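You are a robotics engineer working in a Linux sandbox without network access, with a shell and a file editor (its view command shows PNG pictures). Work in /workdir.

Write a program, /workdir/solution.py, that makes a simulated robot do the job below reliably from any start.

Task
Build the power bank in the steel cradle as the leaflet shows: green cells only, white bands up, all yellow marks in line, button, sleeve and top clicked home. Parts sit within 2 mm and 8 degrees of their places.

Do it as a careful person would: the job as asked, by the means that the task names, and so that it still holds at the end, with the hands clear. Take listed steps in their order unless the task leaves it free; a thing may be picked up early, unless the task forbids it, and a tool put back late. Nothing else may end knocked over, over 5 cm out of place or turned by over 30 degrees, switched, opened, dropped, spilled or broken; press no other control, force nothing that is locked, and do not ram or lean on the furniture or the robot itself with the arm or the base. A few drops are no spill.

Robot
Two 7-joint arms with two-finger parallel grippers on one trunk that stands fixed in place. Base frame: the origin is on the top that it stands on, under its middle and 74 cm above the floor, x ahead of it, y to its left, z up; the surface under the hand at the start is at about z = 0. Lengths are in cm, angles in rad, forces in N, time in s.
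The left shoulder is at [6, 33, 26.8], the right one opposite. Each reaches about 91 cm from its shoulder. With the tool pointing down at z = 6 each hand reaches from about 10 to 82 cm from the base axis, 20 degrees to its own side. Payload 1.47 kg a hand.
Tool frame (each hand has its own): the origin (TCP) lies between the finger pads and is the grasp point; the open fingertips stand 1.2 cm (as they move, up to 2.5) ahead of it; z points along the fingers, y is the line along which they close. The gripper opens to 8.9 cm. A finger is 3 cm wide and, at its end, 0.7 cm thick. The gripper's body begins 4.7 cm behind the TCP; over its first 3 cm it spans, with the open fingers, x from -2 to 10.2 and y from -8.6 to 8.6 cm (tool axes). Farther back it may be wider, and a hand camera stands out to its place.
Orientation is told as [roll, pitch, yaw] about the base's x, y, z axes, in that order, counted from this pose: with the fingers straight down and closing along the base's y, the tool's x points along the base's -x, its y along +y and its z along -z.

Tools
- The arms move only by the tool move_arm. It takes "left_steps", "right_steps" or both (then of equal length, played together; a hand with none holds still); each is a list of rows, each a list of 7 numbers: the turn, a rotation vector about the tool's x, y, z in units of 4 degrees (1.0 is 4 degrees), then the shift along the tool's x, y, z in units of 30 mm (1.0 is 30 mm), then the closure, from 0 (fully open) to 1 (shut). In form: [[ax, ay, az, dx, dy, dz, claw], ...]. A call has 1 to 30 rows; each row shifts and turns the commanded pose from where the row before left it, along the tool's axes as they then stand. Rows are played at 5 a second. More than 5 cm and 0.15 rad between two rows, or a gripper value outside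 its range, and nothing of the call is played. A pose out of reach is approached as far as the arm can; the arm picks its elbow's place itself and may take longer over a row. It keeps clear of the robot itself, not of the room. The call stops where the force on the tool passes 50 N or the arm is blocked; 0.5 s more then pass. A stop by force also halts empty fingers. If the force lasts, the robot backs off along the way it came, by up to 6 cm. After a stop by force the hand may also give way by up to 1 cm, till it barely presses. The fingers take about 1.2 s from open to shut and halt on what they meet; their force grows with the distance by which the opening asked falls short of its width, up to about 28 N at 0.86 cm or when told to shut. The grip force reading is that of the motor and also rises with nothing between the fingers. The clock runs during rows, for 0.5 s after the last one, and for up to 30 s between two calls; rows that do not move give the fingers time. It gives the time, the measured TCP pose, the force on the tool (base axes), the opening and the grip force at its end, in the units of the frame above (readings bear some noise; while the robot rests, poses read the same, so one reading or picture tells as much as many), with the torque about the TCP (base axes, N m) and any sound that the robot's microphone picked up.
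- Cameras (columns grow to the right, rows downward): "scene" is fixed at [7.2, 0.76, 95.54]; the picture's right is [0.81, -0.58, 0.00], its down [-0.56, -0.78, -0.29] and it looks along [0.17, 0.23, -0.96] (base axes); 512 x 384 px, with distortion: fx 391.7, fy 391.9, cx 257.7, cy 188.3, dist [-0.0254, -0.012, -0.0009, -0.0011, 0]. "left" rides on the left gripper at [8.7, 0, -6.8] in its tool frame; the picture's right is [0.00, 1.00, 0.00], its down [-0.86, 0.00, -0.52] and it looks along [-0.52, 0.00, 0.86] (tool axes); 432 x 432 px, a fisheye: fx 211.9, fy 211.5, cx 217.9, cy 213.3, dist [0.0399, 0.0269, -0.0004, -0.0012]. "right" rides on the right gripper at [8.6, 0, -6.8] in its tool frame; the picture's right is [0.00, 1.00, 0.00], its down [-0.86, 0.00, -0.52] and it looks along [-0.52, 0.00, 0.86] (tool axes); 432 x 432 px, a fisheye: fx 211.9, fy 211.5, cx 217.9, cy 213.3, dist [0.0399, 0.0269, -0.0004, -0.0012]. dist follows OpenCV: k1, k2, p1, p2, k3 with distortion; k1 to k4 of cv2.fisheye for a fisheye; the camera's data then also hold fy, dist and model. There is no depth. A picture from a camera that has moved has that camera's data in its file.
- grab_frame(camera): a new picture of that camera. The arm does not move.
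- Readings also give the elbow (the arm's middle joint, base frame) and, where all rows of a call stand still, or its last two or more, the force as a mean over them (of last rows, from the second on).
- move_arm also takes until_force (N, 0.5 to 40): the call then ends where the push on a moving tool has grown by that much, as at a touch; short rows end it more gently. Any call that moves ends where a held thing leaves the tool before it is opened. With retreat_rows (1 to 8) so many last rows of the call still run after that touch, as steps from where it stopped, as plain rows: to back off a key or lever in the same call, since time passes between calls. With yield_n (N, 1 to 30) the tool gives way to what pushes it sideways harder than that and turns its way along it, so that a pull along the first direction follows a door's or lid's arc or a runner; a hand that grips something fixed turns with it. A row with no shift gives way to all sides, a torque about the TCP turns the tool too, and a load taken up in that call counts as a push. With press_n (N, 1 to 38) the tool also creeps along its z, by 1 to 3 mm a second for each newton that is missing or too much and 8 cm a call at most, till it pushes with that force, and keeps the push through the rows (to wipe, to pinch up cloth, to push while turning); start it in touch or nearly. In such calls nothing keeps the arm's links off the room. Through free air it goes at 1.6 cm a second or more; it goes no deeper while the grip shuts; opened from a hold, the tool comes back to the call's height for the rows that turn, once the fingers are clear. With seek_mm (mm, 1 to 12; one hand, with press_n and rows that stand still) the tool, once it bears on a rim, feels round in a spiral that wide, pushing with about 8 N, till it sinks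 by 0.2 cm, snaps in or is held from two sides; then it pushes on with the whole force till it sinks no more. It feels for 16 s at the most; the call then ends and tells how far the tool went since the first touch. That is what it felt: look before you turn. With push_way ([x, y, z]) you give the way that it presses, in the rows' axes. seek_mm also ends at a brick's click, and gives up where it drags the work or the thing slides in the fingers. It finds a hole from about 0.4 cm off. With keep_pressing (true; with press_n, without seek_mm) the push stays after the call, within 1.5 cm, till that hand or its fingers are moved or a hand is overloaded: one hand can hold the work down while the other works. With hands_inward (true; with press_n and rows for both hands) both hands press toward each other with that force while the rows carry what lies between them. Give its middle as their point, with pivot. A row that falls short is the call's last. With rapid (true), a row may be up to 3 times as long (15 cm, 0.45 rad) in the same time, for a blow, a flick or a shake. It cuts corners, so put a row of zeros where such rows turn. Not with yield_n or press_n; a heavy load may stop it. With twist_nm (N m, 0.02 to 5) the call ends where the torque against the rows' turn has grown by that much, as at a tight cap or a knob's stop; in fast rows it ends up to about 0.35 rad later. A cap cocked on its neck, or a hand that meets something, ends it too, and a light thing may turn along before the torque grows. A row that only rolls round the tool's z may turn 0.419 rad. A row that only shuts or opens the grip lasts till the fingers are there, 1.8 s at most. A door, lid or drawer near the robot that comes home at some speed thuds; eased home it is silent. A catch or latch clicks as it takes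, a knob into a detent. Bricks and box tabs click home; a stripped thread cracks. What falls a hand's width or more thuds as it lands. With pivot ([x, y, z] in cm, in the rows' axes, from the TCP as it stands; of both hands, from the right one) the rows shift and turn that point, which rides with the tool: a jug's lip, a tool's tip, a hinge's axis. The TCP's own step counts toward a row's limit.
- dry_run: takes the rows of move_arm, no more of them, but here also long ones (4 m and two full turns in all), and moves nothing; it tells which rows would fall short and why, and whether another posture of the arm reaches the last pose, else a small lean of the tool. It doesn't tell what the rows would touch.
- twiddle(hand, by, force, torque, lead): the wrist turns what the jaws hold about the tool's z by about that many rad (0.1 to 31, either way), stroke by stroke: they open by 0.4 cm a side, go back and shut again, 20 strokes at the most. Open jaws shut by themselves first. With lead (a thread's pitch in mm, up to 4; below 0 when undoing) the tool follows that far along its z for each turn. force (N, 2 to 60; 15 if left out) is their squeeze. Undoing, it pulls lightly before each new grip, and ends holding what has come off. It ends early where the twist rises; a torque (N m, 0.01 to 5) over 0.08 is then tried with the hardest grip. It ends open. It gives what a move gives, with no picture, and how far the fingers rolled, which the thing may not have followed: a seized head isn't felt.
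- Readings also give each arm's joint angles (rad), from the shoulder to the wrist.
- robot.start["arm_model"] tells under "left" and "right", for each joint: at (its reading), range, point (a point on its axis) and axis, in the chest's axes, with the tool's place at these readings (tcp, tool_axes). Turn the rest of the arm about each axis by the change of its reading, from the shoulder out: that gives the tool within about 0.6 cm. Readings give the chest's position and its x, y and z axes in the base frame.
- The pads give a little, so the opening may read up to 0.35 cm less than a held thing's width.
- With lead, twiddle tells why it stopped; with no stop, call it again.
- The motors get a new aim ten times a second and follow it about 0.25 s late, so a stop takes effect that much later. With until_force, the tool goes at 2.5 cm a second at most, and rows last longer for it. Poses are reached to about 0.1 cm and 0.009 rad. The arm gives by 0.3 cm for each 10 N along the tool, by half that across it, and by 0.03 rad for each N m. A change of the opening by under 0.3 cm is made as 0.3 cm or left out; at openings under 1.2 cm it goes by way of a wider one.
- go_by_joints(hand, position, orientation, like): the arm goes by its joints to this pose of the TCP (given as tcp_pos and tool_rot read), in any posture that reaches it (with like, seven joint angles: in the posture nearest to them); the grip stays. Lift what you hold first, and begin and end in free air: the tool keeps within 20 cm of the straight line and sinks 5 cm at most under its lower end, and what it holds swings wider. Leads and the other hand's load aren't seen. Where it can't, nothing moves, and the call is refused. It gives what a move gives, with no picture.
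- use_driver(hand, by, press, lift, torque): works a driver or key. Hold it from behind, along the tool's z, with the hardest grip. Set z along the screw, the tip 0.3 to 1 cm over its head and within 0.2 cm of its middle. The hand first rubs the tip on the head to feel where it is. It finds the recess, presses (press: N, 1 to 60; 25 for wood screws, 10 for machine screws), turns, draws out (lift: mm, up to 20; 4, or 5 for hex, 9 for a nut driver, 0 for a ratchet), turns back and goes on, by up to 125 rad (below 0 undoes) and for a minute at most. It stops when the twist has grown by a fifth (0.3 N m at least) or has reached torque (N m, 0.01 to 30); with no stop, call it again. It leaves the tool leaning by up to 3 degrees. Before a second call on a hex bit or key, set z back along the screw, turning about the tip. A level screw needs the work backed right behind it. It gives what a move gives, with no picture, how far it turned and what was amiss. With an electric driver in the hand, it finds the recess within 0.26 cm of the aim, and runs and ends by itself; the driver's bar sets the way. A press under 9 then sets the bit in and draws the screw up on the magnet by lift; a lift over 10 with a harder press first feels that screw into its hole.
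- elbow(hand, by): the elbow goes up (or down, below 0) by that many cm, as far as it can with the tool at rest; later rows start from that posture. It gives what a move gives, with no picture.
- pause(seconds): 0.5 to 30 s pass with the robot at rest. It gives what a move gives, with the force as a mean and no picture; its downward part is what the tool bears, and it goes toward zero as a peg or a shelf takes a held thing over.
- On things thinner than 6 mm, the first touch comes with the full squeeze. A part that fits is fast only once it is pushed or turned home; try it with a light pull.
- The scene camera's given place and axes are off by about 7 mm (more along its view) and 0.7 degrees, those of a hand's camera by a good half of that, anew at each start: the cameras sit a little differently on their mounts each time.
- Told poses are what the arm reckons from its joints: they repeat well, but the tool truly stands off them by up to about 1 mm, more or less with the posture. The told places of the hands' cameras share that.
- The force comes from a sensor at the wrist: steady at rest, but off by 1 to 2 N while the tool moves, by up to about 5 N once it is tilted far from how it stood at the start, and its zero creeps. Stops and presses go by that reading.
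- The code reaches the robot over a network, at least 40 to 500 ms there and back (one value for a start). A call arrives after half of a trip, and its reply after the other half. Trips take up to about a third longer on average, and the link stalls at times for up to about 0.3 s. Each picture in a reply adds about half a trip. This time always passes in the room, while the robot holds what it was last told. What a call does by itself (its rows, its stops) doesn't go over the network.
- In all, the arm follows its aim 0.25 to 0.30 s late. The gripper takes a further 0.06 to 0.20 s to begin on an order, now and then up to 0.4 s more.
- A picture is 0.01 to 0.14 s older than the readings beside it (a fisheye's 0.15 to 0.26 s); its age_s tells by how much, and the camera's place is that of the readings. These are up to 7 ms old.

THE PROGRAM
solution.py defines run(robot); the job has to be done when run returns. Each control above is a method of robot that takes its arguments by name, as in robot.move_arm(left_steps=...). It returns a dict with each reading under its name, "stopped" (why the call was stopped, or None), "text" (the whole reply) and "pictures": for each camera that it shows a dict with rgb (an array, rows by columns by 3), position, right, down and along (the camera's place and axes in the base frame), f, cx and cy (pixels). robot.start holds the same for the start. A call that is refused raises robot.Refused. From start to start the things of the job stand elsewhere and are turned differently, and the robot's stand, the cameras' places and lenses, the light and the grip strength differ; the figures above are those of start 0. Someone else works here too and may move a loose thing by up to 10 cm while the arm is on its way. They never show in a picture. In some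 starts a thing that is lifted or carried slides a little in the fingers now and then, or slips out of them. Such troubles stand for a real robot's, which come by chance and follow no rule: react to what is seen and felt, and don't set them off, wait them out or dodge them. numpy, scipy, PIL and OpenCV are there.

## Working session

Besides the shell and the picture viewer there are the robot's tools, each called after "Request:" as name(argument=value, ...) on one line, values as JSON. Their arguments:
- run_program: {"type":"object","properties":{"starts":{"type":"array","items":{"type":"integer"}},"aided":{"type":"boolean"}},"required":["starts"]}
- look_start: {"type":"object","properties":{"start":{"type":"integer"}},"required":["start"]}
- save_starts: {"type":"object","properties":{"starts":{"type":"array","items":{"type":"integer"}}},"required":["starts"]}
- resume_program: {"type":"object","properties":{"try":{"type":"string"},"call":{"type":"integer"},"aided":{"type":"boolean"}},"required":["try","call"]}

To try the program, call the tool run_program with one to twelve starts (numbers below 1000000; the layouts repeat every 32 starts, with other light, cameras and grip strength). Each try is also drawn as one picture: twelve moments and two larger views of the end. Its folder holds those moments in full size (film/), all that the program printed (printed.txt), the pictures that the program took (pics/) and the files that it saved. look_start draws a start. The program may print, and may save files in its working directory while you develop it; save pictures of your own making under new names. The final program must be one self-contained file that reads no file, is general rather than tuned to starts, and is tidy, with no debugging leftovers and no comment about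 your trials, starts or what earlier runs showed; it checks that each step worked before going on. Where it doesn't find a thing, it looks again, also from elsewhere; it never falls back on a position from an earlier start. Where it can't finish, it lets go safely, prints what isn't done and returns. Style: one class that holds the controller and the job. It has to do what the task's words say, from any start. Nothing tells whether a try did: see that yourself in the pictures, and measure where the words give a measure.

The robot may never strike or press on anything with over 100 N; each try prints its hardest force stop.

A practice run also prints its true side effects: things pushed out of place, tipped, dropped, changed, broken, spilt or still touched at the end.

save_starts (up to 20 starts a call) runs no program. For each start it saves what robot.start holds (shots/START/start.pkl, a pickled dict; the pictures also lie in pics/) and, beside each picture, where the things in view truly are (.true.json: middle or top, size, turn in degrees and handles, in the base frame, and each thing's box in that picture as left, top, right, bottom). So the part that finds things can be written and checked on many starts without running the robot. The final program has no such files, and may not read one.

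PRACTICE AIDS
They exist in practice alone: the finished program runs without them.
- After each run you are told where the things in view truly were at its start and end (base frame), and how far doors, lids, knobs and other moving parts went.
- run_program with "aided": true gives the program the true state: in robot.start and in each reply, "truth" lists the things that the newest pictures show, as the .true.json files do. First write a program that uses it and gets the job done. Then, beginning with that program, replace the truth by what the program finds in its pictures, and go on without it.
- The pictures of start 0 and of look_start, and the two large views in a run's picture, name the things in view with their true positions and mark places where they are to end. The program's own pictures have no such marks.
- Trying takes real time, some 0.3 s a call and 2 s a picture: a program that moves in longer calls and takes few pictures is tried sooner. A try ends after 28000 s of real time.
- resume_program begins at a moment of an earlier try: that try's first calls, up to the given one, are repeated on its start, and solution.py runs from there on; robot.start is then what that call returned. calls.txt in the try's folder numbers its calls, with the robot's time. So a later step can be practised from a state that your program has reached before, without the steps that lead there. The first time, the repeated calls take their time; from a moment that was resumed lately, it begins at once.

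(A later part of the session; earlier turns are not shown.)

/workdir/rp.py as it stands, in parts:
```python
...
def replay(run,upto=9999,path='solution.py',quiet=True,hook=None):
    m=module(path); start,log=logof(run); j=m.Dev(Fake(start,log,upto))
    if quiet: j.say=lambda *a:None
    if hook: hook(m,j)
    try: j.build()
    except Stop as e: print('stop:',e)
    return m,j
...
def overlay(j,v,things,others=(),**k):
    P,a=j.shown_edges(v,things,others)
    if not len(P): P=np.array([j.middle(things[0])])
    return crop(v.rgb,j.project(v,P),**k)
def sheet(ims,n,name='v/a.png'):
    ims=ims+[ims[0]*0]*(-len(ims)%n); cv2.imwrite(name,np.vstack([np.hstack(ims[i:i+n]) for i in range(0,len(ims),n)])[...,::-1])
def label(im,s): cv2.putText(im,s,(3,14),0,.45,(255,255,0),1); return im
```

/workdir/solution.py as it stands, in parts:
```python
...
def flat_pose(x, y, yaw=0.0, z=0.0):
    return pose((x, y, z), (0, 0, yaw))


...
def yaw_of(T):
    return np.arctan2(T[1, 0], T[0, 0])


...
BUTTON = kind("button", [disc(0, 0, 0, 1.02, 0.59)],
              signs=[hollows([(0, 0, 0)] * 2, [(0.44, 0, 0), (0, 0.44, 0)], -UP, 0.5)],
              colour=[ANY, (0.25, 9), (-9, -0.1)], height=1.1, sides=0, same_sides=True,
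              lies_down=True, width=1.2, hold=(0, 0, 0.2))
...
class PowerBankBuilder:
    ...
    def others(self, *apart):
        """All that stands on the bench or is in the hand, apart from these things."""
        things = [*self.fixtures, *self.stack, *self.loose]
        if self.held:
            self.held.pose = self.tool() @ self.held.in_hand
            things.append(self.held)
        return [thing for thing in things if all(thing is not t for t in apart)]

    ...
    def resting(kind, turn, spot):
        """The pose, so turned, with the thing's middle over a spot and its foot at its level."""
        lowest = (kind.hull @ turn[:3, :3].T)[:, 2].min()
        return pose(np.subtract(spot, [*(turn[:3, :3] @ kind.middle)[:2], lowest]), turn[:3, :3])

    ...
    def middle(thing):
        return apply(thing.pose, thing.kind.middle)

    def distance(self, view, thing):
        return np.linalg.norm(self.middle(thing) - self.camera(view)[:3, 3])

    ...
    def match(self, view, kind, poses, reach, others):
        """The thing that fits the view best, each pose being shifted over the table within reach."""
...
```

```bash
cd /workdir && sed -n 1,290p src/m4.py
```

```text
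    # ------------------------------------------------------------------ looking round

    def look(self):
        self.call("pause", seconds=0.5)
        picture = self.call("grab_frame", camera=self.hand)["pictures"][self.hand]
        view = self.view_of(picture, self.hand)
        self.study(view)
        old, self.last_view[self.hand] = self.last_view[self.hand], view
        old.rgb, old.edges, old.shades = None, None, old.shades.astype(np.float16)
        self.viewpoints.append(view.told[:3, 3])
        return view

    def go(self, plan):
        self.travel(plan.posture, self.surroundings(self.opening(), load=self.load_of(self.held)))

    def plan_way(self, way, world, posture=None):
        """The best posture for a way of the tool: near the given one and not far from the usual."""
        posture = self.joints() if posture is None else posture
        usual = np.r_[self.arms[self.hand].usual[:6], posture[6]]
        return self.posture_along(way, world, (posture + usual) / 2)

    def look_for(self, points, weights, normals=None):
        """Looks from the new place that shows the most of these points."""
        gaps = np.linalg.norm(points[:, None] - points, axis=2)
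        centre = points[(np.exp(-0.5 * (gaps / 12) ** 2) @ weights).argmax()]
        sight = Record(**vars(self.last_view[self.hand]))
        gripper, others = np.vstack(self.hand_spheres(self.opening())), self.others(self.held)
        gripper = gripper[np.linalg.norm(gripper[:, :3] - self.lens[self.hand][:3, 3], axis=1) > 6]
        options = []
        for x, y, yaw, z in itertools.product(*[np.arange(-16, 17, 8)] * 2, np.arange(8) * np.pi / 4, (15, 21)):
            tool = flat_pose(centre[0] + x, centre[1] + y, yaw, z) @ pose(turn=TOOL_DOWN)
            sight.told = tool @ self.lens[self.hand]
            sight.robot = np.c_[apply(tool, gripper[:, :3]), gripper[:, 3]]
            worth = weights * self.clearness(sight, points, others)
            if normals is not None:
                towards = sight.told[:3, 3] - points
                worth *= np.clip(2.5 * (towards * normals).sum(1) / np.linalg.norm(towards, axis=1) - 0.5, 0, 1)
            been = np.linalg.norm(np.reshape(self.viewpoints[-8:], (-1, 3)) - sight.told[:3, 3], axis=1)
            options.append((worth.sum() * np.prod(1 - 0.8 * np.exp(-0.5 * (been / 5) ** 2)), tool))
        self.unseen[np.linalg.norm(self.patches[:, :2] - centre[:2], axis=1) < 9] *= 0.7
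        world, plans = self.surroundings(self.opening()), []
        for worth, tool in sorted(options, key=lambda option: -option[0]):
            if worth <= 0 or len(plans) > 14 or plans and worth < 0.5 * plans[0].worth:
                break
            plan = self.plan_way([tool], world)
            if plan and plan.room > 0.8:
                plan.worth = worth
                plans.append(plan)
        if not plans:
            return False
        self.go(max(plans, key=lambda plan: plan.worth / (2.5 + plan.cost)))
        self.look()
        return True

    def find_cradle(self):
        """Looks for the cradle from where the hands are, turning the wrists if need be."""
        for hand in self.arms:
            self.last_view[hand] = self.view_of(self.robot.start["pictures"][hand], hand)
            self.lens[hand] = inverse(self.tool(hand)) @ self.last_view[hand].told
            self.study(self.last_view[hand])
        starts = {hand: self.tool(hand) for hand in self.arms}
        for lean, hand, turn in itertools.product((0, 0.3), self.arms, (-1.3, 1.3, -2.6, 2.6, 0)):
            if self.stack:
                break
            self.hand = hand
            tool = starts[hand] @ pose(turn=(0, 0, turn)) @ pose(turn=(0, lean, 0))
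            plan = self.posture_along([tool], self.surroundings(FULL_OPENING), self.joints())
            if plan and plan.room > 0 and np.abs(plan.posture - self.joints())[:6].max() < 0.7:
                self.go(plan)
                self.look()
        if not self.stack:
            raise Setback("the cradle is nowhere to be seen")

    def lacking(self):
        """The kinds of which fewer parts are known for sure than the power bank needs."""
        sure = [*self.stack, *(thing for thing in self.loose if len(thing.sightings) > 1)]
        return [kind for kind in PARTS if sum(thing.kind is kind for thing in sure) < kind.count]

    def find(self, kind):
        """Looks round till all parts are known, and which way round one of this kind is."""
        for attempt in range(40):
            doubtful = [self.middle(t) + t.kind.height * UP for t in self.loose if len(t.sightings) < 2]
            choice = [t for t in self.loose if t.kind is kind and len(t.sightings) > 1]
            if self.lacking() and (doubtful or self.unseen.max() > 0.05) and (attempt < 8 or not choice):
                worth = self.unseen > 0.1 * self.unseen.max()
                weights = np.r_[self.unseen[worth], np.full(len(doubtful), 3.0)]
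                if self.look_for(np.vstack([self.patches[worth], *doubtful]), weights) or not choice:
                    continue
            if not choice:
                break
            thing = max(choice, key=lambda t: (t.pose[2, 2] > 0.9) - 0.005 * np.linalg.norm(self.middle(t) - self.tool()[:3, 3])
                        + 0.3 * np.mean([seen.quality for seen in t.sightings]))
            if not thing.rivals or attempt > 30:
                return thing
            signs = [(apply(T, mark.spots), mark.normals @ T[:3, :3].T)
                     for T in (thing.pose, *thing.rivals) for mark in kind.signs]
            spots, normals = (np.vstack(values) for values in zip(*signs))
            if not self.look_for(spots, np.ones(len(spots)), normals):
                return thing
        if self.sweeps % 2:
            self.change_hands()
        self.tumbled.add(kind.name)
        self.unseen[:] = 1.0
        self.sweeps += 1
        raise Setback(f"no {kind.name} is to be seen")

    def plan_rest(self):
        """A posture in which this arm waits, high up and out of the other one's way."""
        arm, world = self.arms[self.hand], self.surroundings(FULL_OPENING)
        tools = [pose(arm.foot) @ flat_pose(0, 0, bearing) @ flat_pose(30, 0, yaw, 48) @ pose(turn=TOOL_DOWN)
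                 for bearing in np.arange(-0.5, 1.1, 0.5) * np.sign(arm.foot[1]) for yaw in (0, 1.6, -1.6)]
        postures = np.vstack([self.postures_for(tool)[::2] for tool in tools])
        postures = postures[(self.arm_room(postures, world) > 2) & (self.hand_room(self.tools_at(postures), world) > 2)]

        def worth(posture):
            spheres = self.body_spheres(self.hand, posture)[np.count_nonzero(arm.link < 2):]
            low = spheres[spheres[:, 2] < 52]
            gaps = [(np.linalg.norm(low[:, :2] - spot, axis=1) - low[:, 3]).min()
                    for spot in (self.stack[0].pose[:2, 3], (18, 0.3 * arm.foot[1]))]
            return np.minimum(gaps, 18).sum() - 3 * np.linalg.norm((posture - arm.usual) * JOINT_WEIGHTS)
        return max(postures, key=worth, default=self.joints())

    def change_hands(self):
        """Sends the working arm to its rest and goes on with the other one."""
        arm = self.arms[self.hand]
        self.go(Record(posture=arm.rest))
        self.hand = OTHER[self.hand]

    # ------------------------------------------------------------------ taking a part

    @staticmethod
    def load_of(thing):
        """A thing in the hand as spheres in the tool frame."""
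        if thing is None:
            return None
        half = np.ptp(thing.kind.hull, axis=0) / 2
        radius = min(half.min(), 1.3)
        spots = [np.linspace(radius - h, h - radius, int(np.ceil(h / radius))) for h in half]
        centres = thing.kind.hull.min(0) + half + list(itertools.product(*spots))
        return np.c_[apply(thing.in_hand, centres), np.full(len(centres), radius)]

    def raised(self, tool, height):
        """A pose of the tool so much higher: straight up, or slanting away from an arm's foot."""
        away = min((tool[:2, 3] - arm.foot[:2] for arm in self.arms.values()), key=np.linalg.norm)
        distance = np.linalg.norm(away)
        return pose((*away / distance * min(0.3 * height, 0.9) * (distance < 12), height)) @ tool

    def way_down(self, tool, height):
        """Poses on the way down to a pose of the tool."""
        return [self.raised(tool, h) for h in np.linspace(height, 0, int(height / 1.8) + 2)]

    def headroom(self, tool, opening, load=None):
        """How far the tool has to rise for hand and load to be above all loose parts."""
        spheres = np.vstack([*self.hand_spheres(opening), *([] if load is None else [load])])
        return CLEAR_HEIGHT + 0.3 - (apply(tool, spheres[:, :3])[:, 2] - spheres[:, 3]).min()

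    def feel_down(self, goal, step=0.3):
        """Goes toward a pose till the hand touches something; tells whether it got there."""
        for _ in range(4):
            before = self.tool()[:3, 3]
            stopped = self.line(goal, step, until_force=4.5)["stopped"]
            self.check_hold()
            if not stopped or np.linalg.norm(self.tool()[:3, 3] - goal[:3, 3]) < 0.1:
                return True
            if np.linalg.norm(self.tool()[:3, 3] - before) < 0.15:
                break
        return False

    def rise(self, least=0.0):
        """Lifts the hand straight up, till it and its load are above all loose parts."""
        height = max(least, self.headroom(self.tool(), self.opening(), self.load_of(self.held)))
        first, last = (self.raised(self.tool(), h) for h in (min(height, 3.0), height))
        for goal in [first] * bool(np.any(first[:2, 3] != self.tool()[:2, 3])) + [last] * 3:
            if self.tool()[2, 3] < goal[2, 3] - 0.3:
                self.line(goal, 1.5)
                self.check_hold()

    def check_hold(self):
        """Raises a Setback if the fingers have closed further on the part that they held."""
        held = self.held
        if not held or self.opening() > held.width - 0.35:
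            return
        self.call("pause", seconds=2.0)
        if self.opening() > 0.6 * held.width:
            held.width = self.opening()
            self.gauge_held(self.look(), 2.0)
            raise Setback(f"the {held.kind.name} slid in the fingers")
        held.pose, held.sightings, self.held = self.tool() @ held.in_hand, [], None
        self.tumbled.add(held.kind.name)
        self.lose(held)
        self.set_fingers(6.0)
        raise Setback(f"the {held.kind.name} slipped out of the fingers")

    def refit(self, view, things, frame, spread):
        """Corrects the poses of things to what this view shows; None if it doesn't show them."""
        seen = self.fit(view, things, frame, spread, self.others(*things))
        if seen and seen.support > 0.3:
            for thing in things:
                thing.pose = seen.move @ thing.pose
            return seen

    def gauge_held(self, view, slide):
        """Measures how the part sits in the fingers; it may have slid down so far, and swung."""
        held, tool = self.held, self.tool()
        spread = [0.08, 0.08, 0.3, 0.005, 0.04, 0.01] if slide else [0.1, 0.06, 0.04, 0.003, 0.01, 0.01]
        held.pose = tool @ held.in_hand
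        frame = pose(apply(tool, (0, 0, tip_ahead(held.width) - 0.6)), tool[:3, :3])
        others, found = self.others(held), []
        for drop in np.arange(0, slide + 0.01, 0.3):
            guess = Record(kind=held.kind, pose=pose(-drop * UP) @ held.pose)
            seen = self.fit(view, [guess], frame, spread, others)
            if seen:
                found.append((seen.support - 0.1 * drop, seen.move @ guess.pose))
        support, fitted = max(found, key=lambda entry: entry[0], default=(0, None))
        if support > 0.3:
            held.in_hand = inverse(tool) @ fitted
        return support

    def approach(self, thing, grip, gape):
        """Brings the fingers to a loose part, checking on the way down that it still is there."""
        self.set_fingers(gape)
        self.go(grip.plan)
        planned = grip.goal
        top = apply(thing.pose, thing.kind.hull)[:, 2].max()
        over = top + 1.0 + self.headroom(planned, gape) - CLEAR_HEIGHT
        for height in (over, 0.0, None):
            view = self.look()
            seen = any(thing is t for t in self.loose) and self.refit(
                view, [thing], pose(self.middle(thing)), [0.15, 0.15, 0.01, 0.002, 0.002, 1e-4 if thing.kind.round and abs(thing.pose[2, 2]) > 0.7 else 0.03])
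            goal = thing.pose @ grip.tool
            if (not seen or thing.misses or np.linalg.norm(goal[:3, 3] - planned[:3, 3]) > 0.8
                    or np.linalg.norm(turn_between(goal, planned)) > 0.25):
                raise Setback(f"the {thing.kind.name} is not where it was")
            if height is None:
                self.line(goal)
            elif not self.feel_down(self.raised(goal, height), 0.6 if height else 0.3):
                raise Setback(f"the fingers met something beside the {thing.kind.name}")
            elif not gape:
                break
        if gape and np.linalg.norm(self.tool()[:3, 3] - goal[:3, 3]) > 0.35:
            self.arms[self.hand].shunned.append(self.joints())
            raise Setback(f"the hand fell short of the {thing.kind.name}")
        return goal

    def take(self, thing, grip):
        """Picks a loose part up and measures how it sits in the fingers."""
        gape = grip.width + 1.4
        goal = self.approach(thing, grip, gape)
        self.set_fingers(0)
        if abs(self.opening() - grip.width) > 0.3:
            self.set_fingers(gape)
            self.lose(thing)
            raise Setback(f"the fingers did not close on the {thing.kind.name} as they should")
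        error = inverse(self.tool()) @ goal
        error = pose(error[:3, 3] * (1, 0, 1), turn_between(np.eye(4), error) * (0, 1, 0))
        self.loose = [t for t in self.loose if t is not thing]
        self.landmarks.append(thing)
        self.held = Record(kind=thing.kind, width=grip.width, in_hand=error @ inverse(grip.tool) @ grip.spin,
                           stand=grip.stand, tries=grip.tries)
        self.failed_grips.pop()
        self.gauge_held(self.look(), 0)
        self.rise()

    # ------------------------------------------------------------------ building

    def seat_of(self, step):
        """Where a step's part belongs, going by the part that guides it in."""
        guide = next(thing for thing in self.stack if thing.kind is step.on)
        place = inverse(self.stack[0].pose) @ guide.pose @ inverse(guide.seat)
        yaw = (yaw_of(place) + np.pi / 4) % (np.pi / 2) - np.pi / 4
        middle = apply(place, guide.seat[:3, 3] + guide.kind.middle)
        return self.stack[0].pose @ flat_pose(*middle[:2], yaw) @ step.seat

    def tool_at(self, step, turn, foot, in_hand):
        """The tool's pose that holds the part over its seat, its foot at this height."""
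        return self.seat_of(step) @ flat_pose(0, 0, turn, foot - step.seat[2, 3]) @ inverse(in_hand)

    def stack_top(self):
        return max(thing.pose[2, 3] + max(thing.kind.height, 1.6 * (thing.kind is CAP)) for thing in self.stack)

    def plan_seating(self, step, held, posture):
        """The cheapest way, from a posture, of bringing a part so held down onto its seat."""
        world = self.surroundings(held.width + 0.8, ignore=self.stack)
        hover, plans = max(self.stack_top() + 1.5, CLEAR_HEIGHT + 0.5), []
        for turn in step.turns:
            tool = self.tool_at(step, turn, step.let_go, held.in_hand)
            plan = self.plan_way(self.way_down(tool, hover - step.let_go), world, posture)
            if plan:
                plan.turn, plan.hover = turn, hover
```

```bash
cd /workdir && sed -n 291,530p src/m4.py
```

```text
                plans.append(plan)
        return min(plans, key=lambda plan: plan.cost, default=None)

    def plan_grip(self, thing, tool, width, pull=None):
        """A grip, given in the thing's frame, with the posture to begin it from; None if blocked."""
        goal, gape = thing.pose @ tool, width and width + 1.4
        way = self.way_down(goal, max(4.0, self.headroom(goal, gape)))
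        if pull is not None:
            way += [pose(share * pull) @ goal for share in (0.35, 0.7, 1)]
            way += self.way_down(way[-1], self.headroom(goal, gape))[-2::-1]
        plan = self.plan_way(way, self.surroundings(gape, ignore=[thing]))
        doubt = sum(np.exp(-np.sum(np.square([*(T[:3, 3] - goal[:3, 3]) / 2, *turn_between(T, goal) / 0.4])))
                    for T in self.failed_grips)
        return plan and Record(hand=self.hand, tool=tool, goal=goal, width=width, plan=plan, room=plan.room,
                               cost=plan.cost + 6 * doubt,
                               spin=np.eye(4), stand=np.eye(4), tries=0, pull=pull)

    def building_grip(self, thing, step):
        """The best grip from above by which a standing part can be both taken and seated."""
        kind, grips = thing.kind, []
        if thing.pose[2, 2] < 0.95:
            return None
        x, y, tips = kind.hold
        yaws = range(0, 360, 30) if kind.round else (90, 270) if kind is BOARD else range(0, 360, 90)
        for beside in (1.0, -1.0) if kind is BUTTON else (0.0,):  # the button sits close to the sockets
            tools = [flat_pose(x, y, yaw, tips + tip_ahead(kind.width)) @ pose(turn=TOOL_DOWN) @ pose((beside, 0, 0))
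                     for yaw in np.radians(yaws)]
            found = filter(None, (self.plan_grip(thing, tool, kind.width) for tool in tools))
            for grip in sorted(found, key=lambda grip: grip.cost)[:2 if kind.round else 4]:
                if kind.round:
                    grip.spin = flat_pose(0, 0, yaw_of(grip.tool @ pose(turn=TOOL_DOWN)) + np.pi * (beside < 0))
                held = Record(width=kind.width, in_hand=inverse(grip.tool) @ grip.spin)
                seating = self.plan_seating(step, held, grip.plan.posture)
                if seating:
                    grip.room, grip.tries = min(grip.room, seating.room), 2
                    grip.worth = 3.5 - grip.cost / 4 - seating.cost / 4 - 1.5 * max(0, 1 - grip.room)
                    grips.append(grip)
        return max(grips, key=lambda grip: grip.worth, default=None)

    def with_either_hand(self, planner, *arguments):
        """The grips that a planner finds for the working hand and, short of room, for the other."""
        working, grips = self.hand, []
        for self.hand in (working, OTHER[working]):
            grip = planner(*arguments)
            if grip:
                grip.worth += 0.3 * (self.hand == working)
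                grips.append(grip)
                if grip.room > 0.8 and grip.cost < 9 and grip.stand[2, 2] > 0.3 and abs(grip.plan.posture[4]) < 1.5:
                    break
        self.hand = working
        return grips

    def fetch(self, step):
        """Finds a step's part and takes it up, to seat it or else to set it down in a better way."""
        thing = self.find(step.kind)
        grips = self.with_either_hand(self.building_grip, thing, step)
        if not any(grip.room > 0.3 and grip.cost < 12 for grip in grips):
            grips += self.with_either_hand(self.turning_grip, thing)
        if not any(grip.room > 0.3 and grip.cost < 12 for grip in grips):
            grips += self.with_either_hand(self.pulling_grip, thing)
        if not grips:
            self.lose(thing, 4.0)
            raise Setback(f"neither hand can get at the {thing.kind.name}")
        grip = max(grips, key=lambda grip: grip.worth)
        if grip.hand != self.hand:
            self.change_hands()
        for _ in range(4 - self.views_taken[self.hand]):
            self.look_for(np.array([self.middle(t) + t.kind.height * UP for t in self.loose + self.stack]),
                          np.array([1.0 + 3 * (t is thing) for t in self.loose + self.stack]))
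        self.failed_grips.append(grip.goal)
        if grip.pull is None:
            self.take(thing, grip)
        else:
            self.pull(thing, grip)

    def gauge_stack(self, view, step):
        """Measures the part that guides this step's part in, together with what it stands on."""
        guide = next(thing for thing in self.stack if thing.kind is step.on)
        frame = pose(self.middle(guide))
        self.refit(view, self.stack[1:] or self.stack, frame, [0.1, 0.1, 0.02, 0.002, 0.002, 0.02])
        if len(self.stack) > 2:
            self.refit(view, [guide], frame, [0.03, 0.03, 0.01, 0.002, 0.002, 0.01])

    def foot_height(self):
        return (self.tool() @ self.held.in_hand)[2, 3]

    def press(self, force, **options):
        """Pushes down, giving way sideways; tells whether something clicked."""
        return "snap" in self.play(self.still(8), press_n=force, **options or {"yield_n": 1.5})["text"]

    def ease(self):
        self.play(self.still(6), press_n=1.5, yield_n=1)

    def click_home(self):
        """Pushes harder and harder till there is a click."""
        clicked = any(self.press(force) for force in (9, 15, 21, 27, 34))
        self.ease()
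        return clicked

    def lower_in(self, step, turn):
        """Lowers the held part into its place; tells whether it went in."""
        def tool_at(foot):
            return self.tool_at(step, turn, foot, self.held.in_hand)

        self.line(tool_at(self.foot_height()))
        drop = step.kind is CELL
        self.feel_down(tool_at(step.let_go - (0 if drop else 0.7)), 0.15)
        for options in ({}, {"seek_mm": 3}):
            if self.foot_height() > step.let_go + 0.25:
                self.press(8, **options)
                self.ease()
                self.check_hold()
        return self.foot_height() < step.let_go + 0.3

    def install(self, step):
        """Brings the held part to its place, lets it go there and checks it."""
        plan = self.plan_seating(step, self.held, self.joints())
        if plan is None:
            raise Setback(f"the {step.kind.name} cannot be brought to its place as it is held")
        self.go(plan)
        for foot in (plan.hover, step.rim + 0.5):
            self.line(self.tool_at(step, plan.turn, self.foot_height(), self.held.in_hand))
            self.feel_down(self.tool_at(step, plan.turn, foot, self.held.in_hand))
            view = self.look()
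            self.check_hold()
            self.gauge_held(view, 0.9)
            self.gauge_stack(view, step)
        self.clicks = 0
        if not self.lower_in(step, plan.turn) and not self.clicks:
            self.rise(plan.hover - self.foot_height())
            raise Setback(f"the {step.kind.name} did not go in")
        if step.click and not step.fingertips and not self.clicks and not self.click_home():
            self.rise(plan.hover - self.foot_height())
            raise Setback(f"the {step.kind.name} did not click")
        seat = self.seat_of(step) @ flat_pose(0, 0, plan.turn)
        self.set_fingers(self.held.width + 0.8)
        self.held = None
        self.stack.append(Record(kind=step.kind, pose=seat, seat=step.seat, sightings=[]))
        self.rise(4.0)

    def push_home(self, step):
        """Pushes the topmost part home with both fingertips on its rim."""
        self.set_fingers(step.fingertips)
        seat = self.stack[-1].pose
        yaw = np.round(wrap(yaw_of(self.tool() @ pose(turn=TOOL_DOWN)) - yaw_of(seat)) / (np.pi / 2)) * np.pi / 2
        rim = seat @ flat_pose(0, 0, yaw, step.kind.height + tip_ahead(step.fingertips)) @ pose(turn=TOOL_DOWN)
        self.line(pose(1.5 * UP) @ rim)
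        self.feel_down(pose(-0.5 * UP) @ rim, 0.15)
        clicked = self.clicks or self.click_home()
        proud = self.tool()[2, 3] - rim[2, 3]
        self.rise(4.0)
        if not clicked or abs(proud) > 0.25:
            raise Setback(f"the {step.kind.name} has not clicked home")

    def shows_seated(self, view, step):
        """Whether a view shows the topmost part in its place."""
        thing = self.stack[-1]
        self.gauge_stack(view, step)
        spread = [0.1, 0.1, 0.02, 0.002, 0.002, 1e-4 if thing.kind.round else 0.03]
        seen = self.refit(view, [thing], pose(self.middle(thing)), spread)
        return bool(seen) and self.filled(view, thing, self.others(thing))[1] > 0.4

    def finish(self, step):
        """Pushes the topmost part home if need be, and checks in pictures that it is in place."""
        if step.fingertips and not self.clicks:
            self.push_home(step)
        self.set_fingers(7.0)
        thing = self.stack[-1]
        self.look()
        for _ in range(3):
            if self.shows_seated(self.last_view[self.hand], step):
                return
            self.look_for(apply(thing.pose, [(0, 0, thing.kind.height + 0.1)]), np.ones(1))
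        self.tumbled.add(thing.kind.name)
        self.lose(self.stack.pop())
        raise Setback(f"the {step.kind.name} is not seen in its place")

    def carry_out(self, step):
        """Does one step of the leaflet, going about it anew after each setback."""
        done, self.failed_grips, self.sweeps = len(self.stack), [], 0
        for arm in self.arms.values():
            arm.shunned = []
        for _ in range(40):
            try:
                self.check_hold()
                self.rise()
                if len(self.stack) > done:
                    return self.finish(step)
                if not self.held:
                    self.fetch(step)
                elif self.held.tries:
                    self.held.tries -= 1
                    self.install(step)
                else:
                    self.put_down(step)
            except (Setback, self.robot.Refused) as setback:
                print(f"Setback: {setback}.")
            if self.sweeps > 3:
                break
        raise Setback(f"the {step.kind.name} could not be put in")

    def get_ready(self):
        """Finds the cradle and sends the arm that is farther from it to its rest."""
        self.find_cradle()
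        cradle = self.stack[0].pose[:3, 3]
        self.hand = max(self.arms, key=lambda hand: np.linalg.norm(self.arms[hand].foot - cradle))
        self.arms[self.hand].rest = self.plan_rest()
        self.change_hands()
        self.arms[self.hand].rest = self.plan_rest()

    def withdraw(self, step):
        """Sets down whatever is still held and takes the hand away from the bench."""
        with suppress(Setback):
            if self.held:
                self.put_down(step)
        with suppress(Setback):
            if self.held:
                self.feel_down(pose(-self.tool()[2, 3] * UP) @ self.tool())
                self.set_fingers(self.held.width + 1.4)
                self.held = None
        self.rise()
        with suppress(Setback):
            if self.arms[self.hand].rest is not None:
                self.change_hands()

    def build(self):
        """Does the whole job, or as much of it as it can, and tells what is left."""
        left = list(STEPS)
        try:
            self.get_ready()
            while left:
                self.carry_out(left[0])
                left.pop(0)
            print("The power bank is built.")
        except (Setback, self.robot.Refused) as setback:
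            print(f"Gave up: {setback}. Not done: {', '.join(step.kind.name for step in left)}.")
        finally:
            self.withdraw(left[0] if left else None)
```

```bash
cd /workdir && cat src/m5.py dev.py mk.py
```

```text
    # ------------------------------------------------------------------ moving a part elsewhere

    def free_spots(self, thing):
        """Places on the table that are seen to be free and are easy to reach, best first."""
        room = self.box_gaps(self.patches + UP, self.surroundings(0, ignore=[thing]))
        reaches = [np.linalg.norm(self.patches - arm.foot, axis=1) for arm in self.arms.values()]
        own = np.linalg.norm(self.patches - self.arms[self.hand].foot, axis=1)
        x, y, _ = apply(inverse(self.stack[0].pose), self.patches).T
        worth = (np.minimum(room, 8) - 0.4 * np.maximum(32 - np.min(reaches, axis=0), 0)
                 - 0.3 * np.maximum(own - 62, 0) - 0.3 * np.maximum(-14 - x, 0) - 0.3 * np.maximum(y - 6, 0)
                 - 0.08 * np.linalg.norm(self.patches - self.middle(thing), axis=1) - 5 * self.unseen)
        worth[(room < 4) | (y < -28) | (y > 12) | (x > 15)] = -np.inf
        spots = []
        while len(spots) < 12 and np.isfinite(worth.max()):
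            spots.append(self.patches[worth.argmax()])
            worth[np.linalg.norm(self.patches - spots[-1], axis=1) < 5] = -np.inf
        return spots

    def drop_height(self, tool, width):
        """How far above the table a part is to be let go for the gripper's body to stay clear."""
        body = self.hand_spheres(width + 1.4)[0]
        return max(0.0, 0.7 - (apply(tool, body[:, :3])[:, 2] - body[:, 3]).min())

    def putting_plans(self, thing, held, posture):
        """Ways down to free spots for a part so held, best first; held.stand is how it is to stand."""
        world = self.surroundings(held.width + 1.4, ignore=[thing])
        for spot in self.free_spots(thing):
            plans = []
            for yaw in np.arange(12) * np.pi / 6:
                tool = self.resting(held.kind, flat_pose(0, 0, yaw) @ held.stand, spot) @ inverse(held.in_hand)
                tool = pose(self.drop_height(tool, held.width) * UP) @ tool
                height = max(self.headroom(tool, held.width, self.load_of(held)), self.headroom(tool, held.width + 1.4))
                plan = self.plan_way(self.way_down(tool, height), world, posture)
                if plan and plan.room > 0.5:
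                    plan.tool = tool
                    plans.append(plan)
            yield from sorted(plans, key=lambda plan: plan.cost)[:2 if held.stand[2, 2] > 0.3 else 8]

    def prospect(self, thing, step):
        """The room, up to 1 cm, for the grip that a part would need next; -1 if there is none."""
        if thing.pose[2, 2] > 0.95:
            grips = self.with_either_hand(self.building_grip, thing, step)
        elif thing.pose[2, 2] > 0.3:  # let go, it tips over onto its foot
            return 1
        else:
            grips = filter(None, (self.plan_grip(thing, option.tool, option.width)
                                  for option in self.leaning_grips(thing)[:12] if option.turn))
        return max((min(grip.room, 1) for grip in grips), default=-1)

    def put_down(self, step):
        """Sets the held part down on a free spot from which it can be built in, if there is one."""
        held, plans = self.held, []
        for plan in self.putting_plans(held, held, self.joints()):
            self.held = None
            plans.append((self.prospect(Record(kind=held.kind, pose=plan.tool @ held.in_hand), step), plan))
            self.held = held
            if plans[-1][0] == 1:
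                break
        if not plans:
            lean = (held.stand @ inverse(held.in_hand))[2, 0]
            ease = held.in_hand[1, :3] * -0.08 * np.sign(lean)
            held.stand = held.stand @ pose(turn=ease)
            raise Setback(f"there is no free spot for the {held.kind.name}")
        plan = max(plans, key=lambda entry: entry[0])[1]
        self.go(plan)
        self.feel_down(pose(1.2 * UP) @ plan.tool, 0.8)
        self.feel_down(pose(-0.5 * UP) @ plan.tool, 0.15)
        held.pose, held.sightings, self.held = self.tool() @ held.in_hand, [], None
        self.set_fingers(held.width + 1.4)
        self.call("pause", seconds=1.0)
        self.rise()
        self.lose(held, 4.0)
        self.look()

    def level_closings(self, thing):
        """Level directions along which the fingers could close on a part.

        Each comes with the part's width there, the point to aim at and how low the tips may go.
        """
        kind, (x, y, z) = thing.kind, thing.pose[:3, :3].T
        aim = apply(thing.pose, np.add(kind.hold, 0.5 * UP) if z[2] > 0.95 else kind.middle)
        if kind.round and abs(z[2]) > 0.7:
            ways = [(spin(z, angle) @ x, kind.width, aim, 0) for angle in np.arange(12) * np.pi / 12]
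        elif kind.round:
            ways = [(np.cross(z, UP) / np.linalg.norm(z[:2]), kind.width, aim, 0), (z, kind.height, aim, 0)]
        elif kind is BOARD and z[2] > 0.95:  # across the sockets, a finger has to stay above the switch
            ways = [(x, kind.width, aim, 0), (y, 1.5, aim + 0.4 * UP, 0.95)]
        elif kind is BOARD:
            ways = [(x, 3.8, aim, 0), (y, 3.8, aim, 0)]
        else:
            ways = [(x, kind.width, aim, 0), (y, kind.width, aim, 0), (z, kind.height, aim, 0)]
        return [(side * way, *rest) for way, *rest in ways for side in (1, -1) if abs(way[2]) < 0.3]

    @staticmethod
    def righting_turns(thing, closing):
        """Turns about a closing direction after which a part, let go, ends up nearer to upright."""
        kind, up = thing.kind, thing.pose[:3, 2]
        if up[2] > 0.95 or abs(closing @ up) > 0.5:
            return {0.0}
        needed = np.arctan2(np.cross(up, UP) @ closing, up[2])
        slender = kind.height / kind.width
        most = (2.09, 1.92) if slender < 0.6 else (np.pi / 2, 1.1) if slender < 1.4 else (np.pi / 2,)
        return {0.0, *(np.sign(needed) * min(abs(needed), turn) for turn in most)}

    def leaning_grips(self, thing):
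        """Grips that lean this way or that, each with a turn toward upright, best first."""
        grips, feet = [], [arm.foot[:2] for arm in self.arms.values()]
        for closing, width, aim, floor in self.level_closings(thing):
            down = np.cross(closing, np.cross(closing, UP)) / np.linalg.norm(closing[:2])
            straight = pose(aim, np.column_stack([np.cross(closing, down), closing, down]))
            shifts = (0, 1.4, -1.4) if abs(thing.pose[2, 2]) > 0.95 and width > 3.5 else (0,)
            pads = list(itertools.product((-1.5, 1.5), (-1 - width / 2, 1 + width / 2), [0.4]))
            for turn, lean, shift in itertools.product(self.righting_turns(thing, closing), LEANS, shifts):
                stand, found = pose(turn=closing * turn) @ pose(turn=thing.pose[:3, :3]), []
                handy = (4 * abs(turn) - 0.4 * abs(shift) - floor
                         - max(0, -lean, -lean - turn) - 0.5 * max(0, lean, lean + turn))
                for beside in (0, 0.5, -0.5, 0.9, -0.9, 1.2, -1.2) if -0.9 < lean + turn < 1.33 else ():
                    tool = straight @ pose((shift, 0, 0), (0, lean, 0)) @ pose((beside, 0, 0))
                    put = self.resting(thing.kind, stand, (0, 0, 0)) @ inverse(thing.pose) @ tool
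                    depth = min(0.8, *((T[2, 3] - 1.5 * abs(T[2, 0]) - 0.12 - floor) / -T[2, 2]
                                       for T in (tool, put)))
                    apart = np.linalg.norm(apply(tool, pads)[:, None, :2] - feet, axis=2).min()
                    if depth > 0.1:
                        found.append((handy - 0.6 * beside ** 2 - 1.5 * max(0, 9.5 - apart), depth, tool))
                if found:
                    worth, deepest, tool = max(found, key=lambda way: way[0] + 3 * min(way[1], 0.5))
                    for depth in {deepest, min(deepest, 0.2)}:
                        grip = inverse(thing.pose) @ tool @ pose((0, 0, depth - tip_ahead(width)))
                        grips.append(Record(worth=worth + 3 * min(depth, 0.5), tool=grip,
                                            width=width, stand=stand, turn=turn))
        return sorted(grips, key=lambda grip: -grip.worth)

    def turning_grip(self, thing):
        """The best grip by which this hand can move a part to a free spot, nearer to upright."""
        grips, can_put = [], {}
        for option in self.leaning_grips(thing):
            if sum(grip.worth > option.worth - 0.2 for grip in grips) > 3:
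                break
            put = self.resting(thing.kind, option.stand, (0, 0, 0)) @ option.tool
            way = round(put[2, 0], 1), round(put[2, 3] * 2)
            drop = self.drop_height(put, option.width)
            clear = drop <= (1.4 if abs(option.turn) > 1.8 else 0) and can_put.get(way, True)
            grip = clear and self.plan_grip(thing, option.tool, option.width)
            if not grip:
                continue
            grip.kind, grip.in_hand, grip.stand = thing.kind, inverse(option.tool), option.stand
            grip.worth = option.worth - drop - grip.cost / 4 - 1.5 * max(0, 1 - grip.room)
            if way not in can_put:
                can_put[way] = any(self.putting_plans(thing, grip, grip.plan.posture))
            if can_put[way]:
                grips.append(grip)
        return max(grips, key=lambda grip: grip.worth, default=None)

    def pulling_grip(self, thing):
        """The best way for the shut fingertips to draw a low part out of a tight spot."""
        points = apply(thing.pose, thing.kind.hull)
        top, middle = points[:, 2].max(), self.middle(thing)
        if top > 2:
            return None
        ways = spin(UP, np.arange(16) * np.pi / 8)[:, :, 0]
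        paths = middle + ways[:, None] * np.linspace(0, 5, 6)[:, None]
        gaps = self.box_gaps(paths, self.surroundings(0, ignore=[thing]))
        for arm in self.arms.values():
            gaps = np.minimum(gaps, np.linalg.norm(paths - arm.foot, axis=2) - 7)
        free = gaps[:, 1:].min(1) > np.minimum(np.linalg.norm(points - middle, axis=1).max() + 0.3, gaps[:, 0])
        free &= (gaps[:, -1] > gaps[:, 0] + 1) & (apply(inverse(self.stack[0].pose), paths[:, -1])[:, 1] > -32)
        face, grips = points[points[:, 2] > top - 0.05], []
        slants = [((0, lean, 0), (1.4 * np.sign(lean), 0)) for lean in np.radians((-35, -15, 15, 35, 55))]
        slants += [((lean, 0, 0), (0, -0.6 * np.sign(lean))) for lean in np.radians((-45, -30, 30, 45))]
        for i in sorted(np.flatnonzero(free), key=lambda i: -gaps[i, -1]):
            spot = face.mean(0) + ways[i] * max(0, 0.3 * np.ptp(face @ ways[i]) - 0.4)
            for yaw, (turn, edge) in itertools.product(np.arange(12) * np.pi / 6, slants):
                tool = pose(spot) @ flat_pose(0, 0, yaw) @ pose(turn=TOOL_DOWN) @ pose(turn=turn)
                tool = inverse(thing.pose) @ tool @ pose((*edge, -tip_ahead(0)))
                grip = self.plan_grip(thing, tool, 0, 5 * ways[i])
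                if grip:
                    grip.worth = -1.5 + 0.2 * gaps[i, -1] - grip.cost / 4 - 1.5 * max(0, 1 - grip.room)
                    grips.append(grip)
            if sum(grip.room > 0.5 for grip in grips) > 5:
                break
        return max(grips, key=lambda grip: grip.worth, default=None)

    def pull(self, thing, grip):
        """Draws a part over the table, pressing lightly on its top, and looks where it has gone."""
        goal = self.approach(thing, grip, 0)
        self.feel_down(pose(-0.8 * UP) @ goal, 0.15)
        rows = self.still(4) + self.rows(pose(grip.pull) @ self.tool(), 0.4)
        self.play(rows, press_n=8, push_way=(-self.tool()[2, :3]).tolist())
        self.rise()
        self.lose(thing, 6.0)
        self.set_fingers(7.0)
        self.look()


NAMES={'steel cradle':'cradle','black cell shell':'shell','green cell':'cell','white contact cap':'cap','blue charge board':'board','orange button':'button','teal sleeve':'sleeve','black top cap':'top'}
class Dev(PowerBankBuilder):
    def __init__(self,robot):
        super().__init__(robot); self.log=[]; self.truth=robot.start.get('truth',[]); self.ncall=0; self.npic=0
    def loc(self,p): return apply(inverse(self.stack[0].pose),p) if self.stack else np.array(p)
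    def say(self,*a): print('[%d t%.0f p%d]'%(self.ncall,self.state['t'],self.npic),*a)
    def call(self,control,**a):
        try: r=super().call(control,**a)
        except self.robot.Refused as e:
            self.log.append((control,a,None)); self.say('REFUSED',control,e,self.joints(),np.array(a.get('like',[]))); raise
        self.ncall+=1; self.log.append((control,a,r))
        if control=='grab_frame': self.truth=r.get('truth',[]); self.npic+=1
        ex=[l.split('; the commanded')[0][:170] for l in r['text'].split('\n') if not l.startswith(('left_','right_','t:','chest','left joints','truth','picture','head pan'))]
        ex=[e for e in ex if e and not e.startswith(('paused','forces'))]
        if control!='grab_frame' and (r.get('stopped') or 'heard' in r['text'] or 'press_n' in a):
            self.say('   ',control,{k:v for k,v in a.items() if k in('press_n','seek_mm')} or '','tcp',self.loc(self.tool()[:3,3]),'foot %.2f'%self.foot_height() if self.held else '','F',self.reading('ft_force'),'op',self.opening(),[e.replace('the force on the tool changed by as much as was asked','touch') for e in ex])
        return r
    def err(self,thing):
        c=[t for t in self.truth if NAMES.get(t['name'])==thing.kind.name]
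        if not c: return ''
        m=apply(thing.pose,[0,0,c[0]['size'][2]/2] if c[0]['tilt']<30 else thing.kind.middle); t=min(c,key=lambda t:np.linalg.norm(m-t['centre']))
        dy=np.degrees(wrap(yaw_of(thing.pose)-np.radians(t['yaw'])))
        if thing.kind.round: dy=0
        if thing.kind is SLEEVE: dy=(dy+45)%90-45
        return '%s err %s %.1f tilt %.0f/%d'%(thing.kind.name,self.loc(m)-self.loc(t['centre']),dy,np.degrees(np.arccos(np.clip(thing.pose[2,2],-1,1))),t['tilt'])
    def look_for(self,*a):
        t0=time.process_time(); r=super().look_for(*a)
        self.say('look_for',len(a[0]),r,self.loc(self.tool()[:3,3]),'lack',[k.name for k in self.lacking()],'n',len(self.loose),'cpu %.1f'%(time.process_time()-t0)); return r
    def lose(self,thing,*a): self.say('LOSE',thing.kind.name,self.loc(self.middle(thing)),len(thing.sightings),self.err(thing)); super().lose(thing,*a)
    def take(self,thing,grip):
        self.say('== take',self.hand,self.err(thing),self.loc(self.middle(thing)),'cost %.1f room %.1f tries %d'%(grip.cost,grip.room,grip.tries)); super().take(thing,grip)
    def pull(self,thing,grip):
        self.say('== pull',self.hand,self.err(thing),self.loc(self.middle(thing)),'cost %.1f room %.1f'%(grip.cost,grip.room),grip.pull); super().pull(thing,grip)
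        self.say('  pulled',[(self.loc(t['centre']),t['tilt']) for t in self.truth if NAMES.get(t['name'])==thing.kind.name])
    def gauge_held(self,view,spread):
        b=self.held.in_hand.copy(); r=super().gauge_held(view,spread); self.held.pose=self.tool()@self.held.in_hand
        self.say('  held s%.2f'%r,self.held.in_hand[:3,3]-b[:3,3],np.degrees(b[:3,:3]@turn_between(b,self.held.in_hand)),self.err(self.held)); return r
    def gauge_stack(self,view,step):
        b=self.seat_of(step); super().gauge_stack(view,step); g=next(t for t in self.stack if t.kind is step.on)
        self.say('  stack',self.loc(self.seat_of(step)[:3,3])[:2],'moved',(self.loc(self.seat_of(step)[:3,3])-self.loc(b[:3,3]))[:2],self.err(g))
    def shows_seated(self,view,step):
        t=self.stack[-1]; r=super().shows_seated(view,step); o=self.others(t)
        s=self.fit(view,[t],pose(self.middle(t)),[0.05,0.05,0.3,0.05,0.05,1e-4],o)
        self.say('  DONE',r,self.err(t),'sup %.2f'%s.support if s else None,s and s.change,'fill %.2f %.2f'%self.filled(view,t,o)); return r
    def change_hands(self): super().change_hands(); self.say('HAND',self.hand)
    def turning_grip(self,thing):
        t0=time.process_time(); g=super().turning_grip(thing)
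        if g:
            T=thing.pose@g.tool; P=g.stand@g.tool
            self.say('  turning',self.hand,self.err(thing),'lean %.0f -> %.0f'%(np.degrees(np.arcsin(T[2,0])),np.degrees(np.arcsin(P[2,0]))),'w',g.width,'worth %.1f room %.1f q5 %.1f'%(g.worth,g.room,g.plan.posture[4]),'cpu %.1f'%(time.process_time()-t0))
        else: self.say('  turning NONE',self.hand,self.err(thing),self.loc(self.middle(thing)),'cpu %.1f'%(time.process_time()-t0))
        return g
    def put_down(self,step):
        k=self.held.kind; super().put_down(step); self.say('  put down',self.loc(self.tool()[:3,3]),[(self.loc(t['centre']),t['tilt']) for t in self.truth if NAMES.get(t['name'])==k.name])
    def route(self,a,b,w):
        t0=time.process_time(); p=super().route(a,b,w)
        if p is None or len(p)>2:
            T=self.tools_at(np.vstack([np.linspace(x,y,10) for x,y in zip(p,p[1:])])) if p else None
            self.say('  route',p and len(p),'zmax %.0f lean %.0f'%(T[:,2,3].max(),np.degrees(np.arccos(np.clip(-T[:,2,2],-1,1))).max()) if p else '','cpu %.1f'%(time.process_time()-t0))
        return p


def run(robot):
    global time
    import pickle,time,traceback
    np.set_printoptions(precision=2,suppress=True,linewidth=200)
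    import sys; out=sys.stdout; sys.stdout=open('dev.txt','w',buffering=1)
    j=Dev(robot)
    try: j.build()
    except Exception: print(traceback.format_exc())
    j.say('END',len(j.stack),'cpu %.0f'%time.process_time(),'MB',__import__('resource').getrusage(0).ru_maxrss//1024,'mount',j.mounts['left'][:3,3])
    pickle.dump((robot.start,j.log),open('log.pkl','wb')); sys.stdout.close(); sys.stdout=out
    print('stack',len(j.stack),'setbacks',open('dev.txt').read().count('Setback:'))
import sys
s=''.join(open(f'src/{n}.py').read() for n in ('m0','m0b','m0c','init','m1','m2','m3','m4','m5'))
open('solution.py','w').write(s+open(sys.argv[1] if len(sys.argv)>1 else 'dev.py').read())
```

```bash
cd /workdir && cat rp.py; cat dg.py; ls runs | tail -8; sed -n 1,400p runs/024_start9/dev.txt 2>/dev/null | awk -F'[][ ]' '{ if ($2>=46 && $2<=84) print }' | cut -c1-200
```

```text
import os; os.environ['OMP_NUM_THREADS']='1'; os.environ['OPENBLAS_NUM_THREADS']='1'
import pickle,time,sys,glob,importlib.util
import numpy as np,cv2
cv2.setNumThreads(1); np.set_printoptions(precision=2,suppress=True,linewidth=200)
def module(path='solution.py'):
    spec=importlib.util.spec_from_file_location('sol',path); m=importlib.util.module_from_spec(spec); sys.modules['sol']=m; spec.loader.exec_module(m); m.time=time; return m
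class Stop(Exception): pass
class Fake:
    class Refused(Exception): pass
    def __init__(s,start,log,upto): s.start=start; s.log=log; s.i=0; s.upto=upto
    def __getattr__(s,name):
        def f(**a):
            if s.i>=min(s.upto,len(s.log)): raise Stop('end')
            c,b,r=s.log[s.i]
            if c!=name: raise Stop(f'diverged at {s.i}: {name} vs {c}')
            s.i+=1
            if r is None: raise s.Refused("refused")
            return r
        return f
def logof(run): return pickle.load(open(glob.glob(f'runs/*{run}*/log.pkl')[-1],'rb'))
def replay(run,upto=9999,path='solution.py',quiet=True,hook=None):
    m=module(path); start,log=logof(run); j=m.Dev(Fake(start,log,upto))
    if quiet: j.say=lambda *a:None
    if hook: hook(m,j)
    try: j.build()
    except Stop as e: print('stop:',e)
    return m,j
def crop(rgb,uv,half=None,size=300,gamma=.7,dots=True):
    c=((uv.max(0)+uv.min(0))/2); h=half or np.ptp(uv,axis=0).max()/2+14; z=size/(2*h)
    M=np.array([[z,0,size/2-z*c[0]],[0,z,size/2-z*c[1]]],float)
    im=cv2.warpAffine((255*(np.clip(rgb,0,255)/255.)**gamma).astype(np.uint8),M,(size,size),flags=cv2.INTER_CUBIC)
    if dots:
        for p in uv@M[:,:2].T+M[:,2]: cv2.circle(im,(int(p[0]*8),int(p[1]*8)),8,(255,0,0),-1,shift=3)
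    return im
def overlay(j,v,things,others=(),**k):
    P,a=j.shown_edges(v,things,others)
    if not len(P): P=np.array([j.middle(things[0])])
    return crop(v.rgb,j.project(v,P),**k)
def sheet(ims,n,name='v/a.png'):
    ims=ims+[ims[0]*0]*(-len(ims)%n); cv2.imwrite(name,np.vstack([np.hstack(ims[i:i+n]) for i in range(0,len(ims),n)])[...,::-1])
def label(im,s): cv2.putText(im,s,(3,14),0,.45,(255,255,0),1); return im
import sys,glob,re
for d in sorted(sum((glob.glob(f'runs/{a}*') for a in sys.argv[1:]),[])):
    try: L=open(d+'/dev.txt').read().split('\n')
    except OSError: print(d,'no log'); continue
    print('###',d[5:]); last=None; n=0
    for l in L:
        keep=any(k in l for k in ("SAB","Gave up","Setback","LOSE",'turning','put down','pull','END','Error','not seen','proud','seek','File "','REFUSED','leant','HAND','DONE False')) or ('stopped' in l and 'touch' not in l and 'left the tool' not in l)
        m=re.search(r'(held|stack|DONE|take).* err \[([^\]]*)\] (\S+) tilt (\d+)/(\d+)',l)
        if m:
            e=[abs(float(x)) for x in m[2].split()]; keep|=max(e)>0.22 or abs(float(m[3]))>3 or abs(int(m[4])-int(m[5]))>3
        m=re.search(r'held s(\S+) \[([^\]]*)\]',l)
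        if m: keep|=max(abs(float(x)) for x in m[2].split())>0.25
        if keep:
            if l==last: n+=1; continue
            if n: print('   x',n); n=0
            print(l[:175]); last=l
022_start1023
023_sol.py
023_start1
023_start4
023_start9
024_start1
024_start20
024_start9
[46 t119 p9]   put down [  7.97 -23.36  11.26] [(array([  8.03, -21.66,   0.6 ]), 90)]
[46 t119 p9] SAB done button 1.1
[46 t119 p9]   route 3 zmax 19 lean 63 cpu 0.1
[50 t127 p10] look_for 74 True [ -5.8 -33.1  15. ] lack [] n 10 cpu 3.7
[50 t127 p10]   turning left button err [-0.06  0.11 -0.05] 0.0 tilt 0/90 lean 0 -> 63 w 1.2 worth 4.5 room 4.0 q5 0.2 cpu 5.0
[50 t127 p10] == take left button err [-0.06  0.11 -0.05] 0.0 tilt 0/90 [  7.97 -21.55   0.55] cost 0.6 room 4.0 tries 0
[57 t146 p12] SAB setback the button is not where it was
[58 t149 p12]   turning left button err [-0.17  0.1  -0.05] 0.0 tilt 0/90 lean 0 -> 63 w 1.2 worth 4.5 room 4.0 q5 0.2 cpu 5.3
[58 t149 p12] == take left button err [-0.17  0.1  -0.05] 0.0 tilt 0/90 [  7.87 -21.55   0.55] cost 0.5 room 4.0 tries 0
[65 t166 p14] SAB setback the button is not where it was
[66 t169 p14]   turning left button err [-0.08  0.01 -0.05] 0.0 tilt 0/90 lean -0 -> 63 w 1.2 worth 4.5 room 4.0 q5 0.2 cpu 10.5
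[66 t169 p14] == take left button err [-0.08  0.01 -0.05] 0.0 tilt 0/90 [  7.91 -21.64   0.55] cost 0.5 room 4.0 tries 0
[73 t190 p16] SAB setback the button is not where it was
[74 t193 p16]   turning left button err [ 0.03  0.01 -0.05] 0.0 tilt 0/90 lean -0 -> 63 w 1.2 worth 4.4 room 4.0 q5 0.1 cpu 9.7
[74 t193 p16] == take left button err [ 0.03  0.01 -0.05] 0.0 tilt 0/90 [  8.02 -21.63   0.55] cost 1.0 room 4.0 tries 0
[82 t217 p18] SAB setback the button is not where it was
[83 t221 p18] SAB RECOVERED button err [-0.08  0.05 -0.05] 0.0 tilt 0/90
[83 t221 p18]   turning left top err [-0.03  0.06 -0.05] -0.1 tilt 0/0 lean 65 -> -45 w 5.0 worth 5.5 room 1.8 q5 1.9 cpu 11.9
[83 t221 p18] == take left top err [-0.03  0.06 -0.05] -0.1 tilt 0/0 [-17.42 -18.62   0.55] cost 2.4 room 1.8 tries 0
[84 t241 p18]   route 3 zmax 12 lean 65 cpu 0.1
```

```bash
cd /workdir && cp solution.py runs/024_sol.py && cat > tmp_m.py <<'E'
from rp import *
ims=[]
def hook(m,j):
    old=j.study
    def study(v):
        old(v)
        b=[t for t in j.loose if t.kind is m.BUTTON]
        if j.npic>=9 and b:
            t=b[0]; o=j.others(t); out=[]
            spot=j.middle(t)*[1,1,0]
            for turn,span in m.BUTTON.rests:
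                yaws=np.arange(0,span,np.pi/24) if span else [0.]
                f=j.match(v,m.BUTTON,[j.resting(m.BUTTON,m.flat_pose(0,0,y)@turn,spot) for y in yaws],0.5,o)
                if f:
                    out.append('q%.2f s%.2f n%d yaw %.0f'%(f.quality,f.sightings[0].support,f.sightings[0].count,np.degrees(m.yaw_of(f.pose))))
                    if j.npic in(9,10,11,12,13,14): ims.append(label(overlay(j,v,[f],o,size=240),'p%d s%.2f'%(j.npic,f.sightings[0].support)))
            if j.npic in(9,10,11,12,13,14): ims.append(overlay(j,v,[t],o,size=240,dots=False))
            print(j.npic,'d%.0f'%j.distance(v,t),out,t.misses)
    j.study=study
m,j=replay('024_start9',84,'runs/024_sol.py',hook=hook)
sheet(ims,6)
E
time python3 tmp_m.py
```

```text
9 d21 ['q0.75 s0.60 n30 yaw 0', 'q0.93 s0.74 n31 yaw 22'] 0
10 d25 ['q0.75 s0.60 n30 yaw 0', 'q1.09 s0.87 n31 yaw 22'] 0
11 d19 ['q0.71 s0.57 n30 yaw -0', 'q1.17 s0.93 n30 yaw 23'] 0
12 d14 ['q0.53 s0.42 n30 yaw -0', 'q1.13 s0.90 n31 yaw 24'] 1
13 d19 ['q0.85 s0.68 n31 yaw -0', 'q1.25 s1.00 n30 yaw 23'] 0
14 d14 ['q0.48 s0.39 n31 yaw -0', 'q1.15 s0.92 n30 yaw 20'] 1
15 d19 ['q0.83 s0.67 n30 yaw -0', 'q1.05 s0.84 n31 yaw 17'] 0
16 d14 ['q0.50 s0.40 n30 yaw -0', 'q1.03 s0.83 n30 yaw 23'] 1
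17 d19 ['q0.91 s0.73 n30 yaw -0', 'q1.09 s0.87 n31 yaw 23'] 0
18 d14 ['q0.62 s0.50 n30 yaw -0', 'q1.17 s0.94 n31 yaw 24'] 1
stop: end
real	1m55.758s
user	1m51.578s
sys	0m3.067s
```

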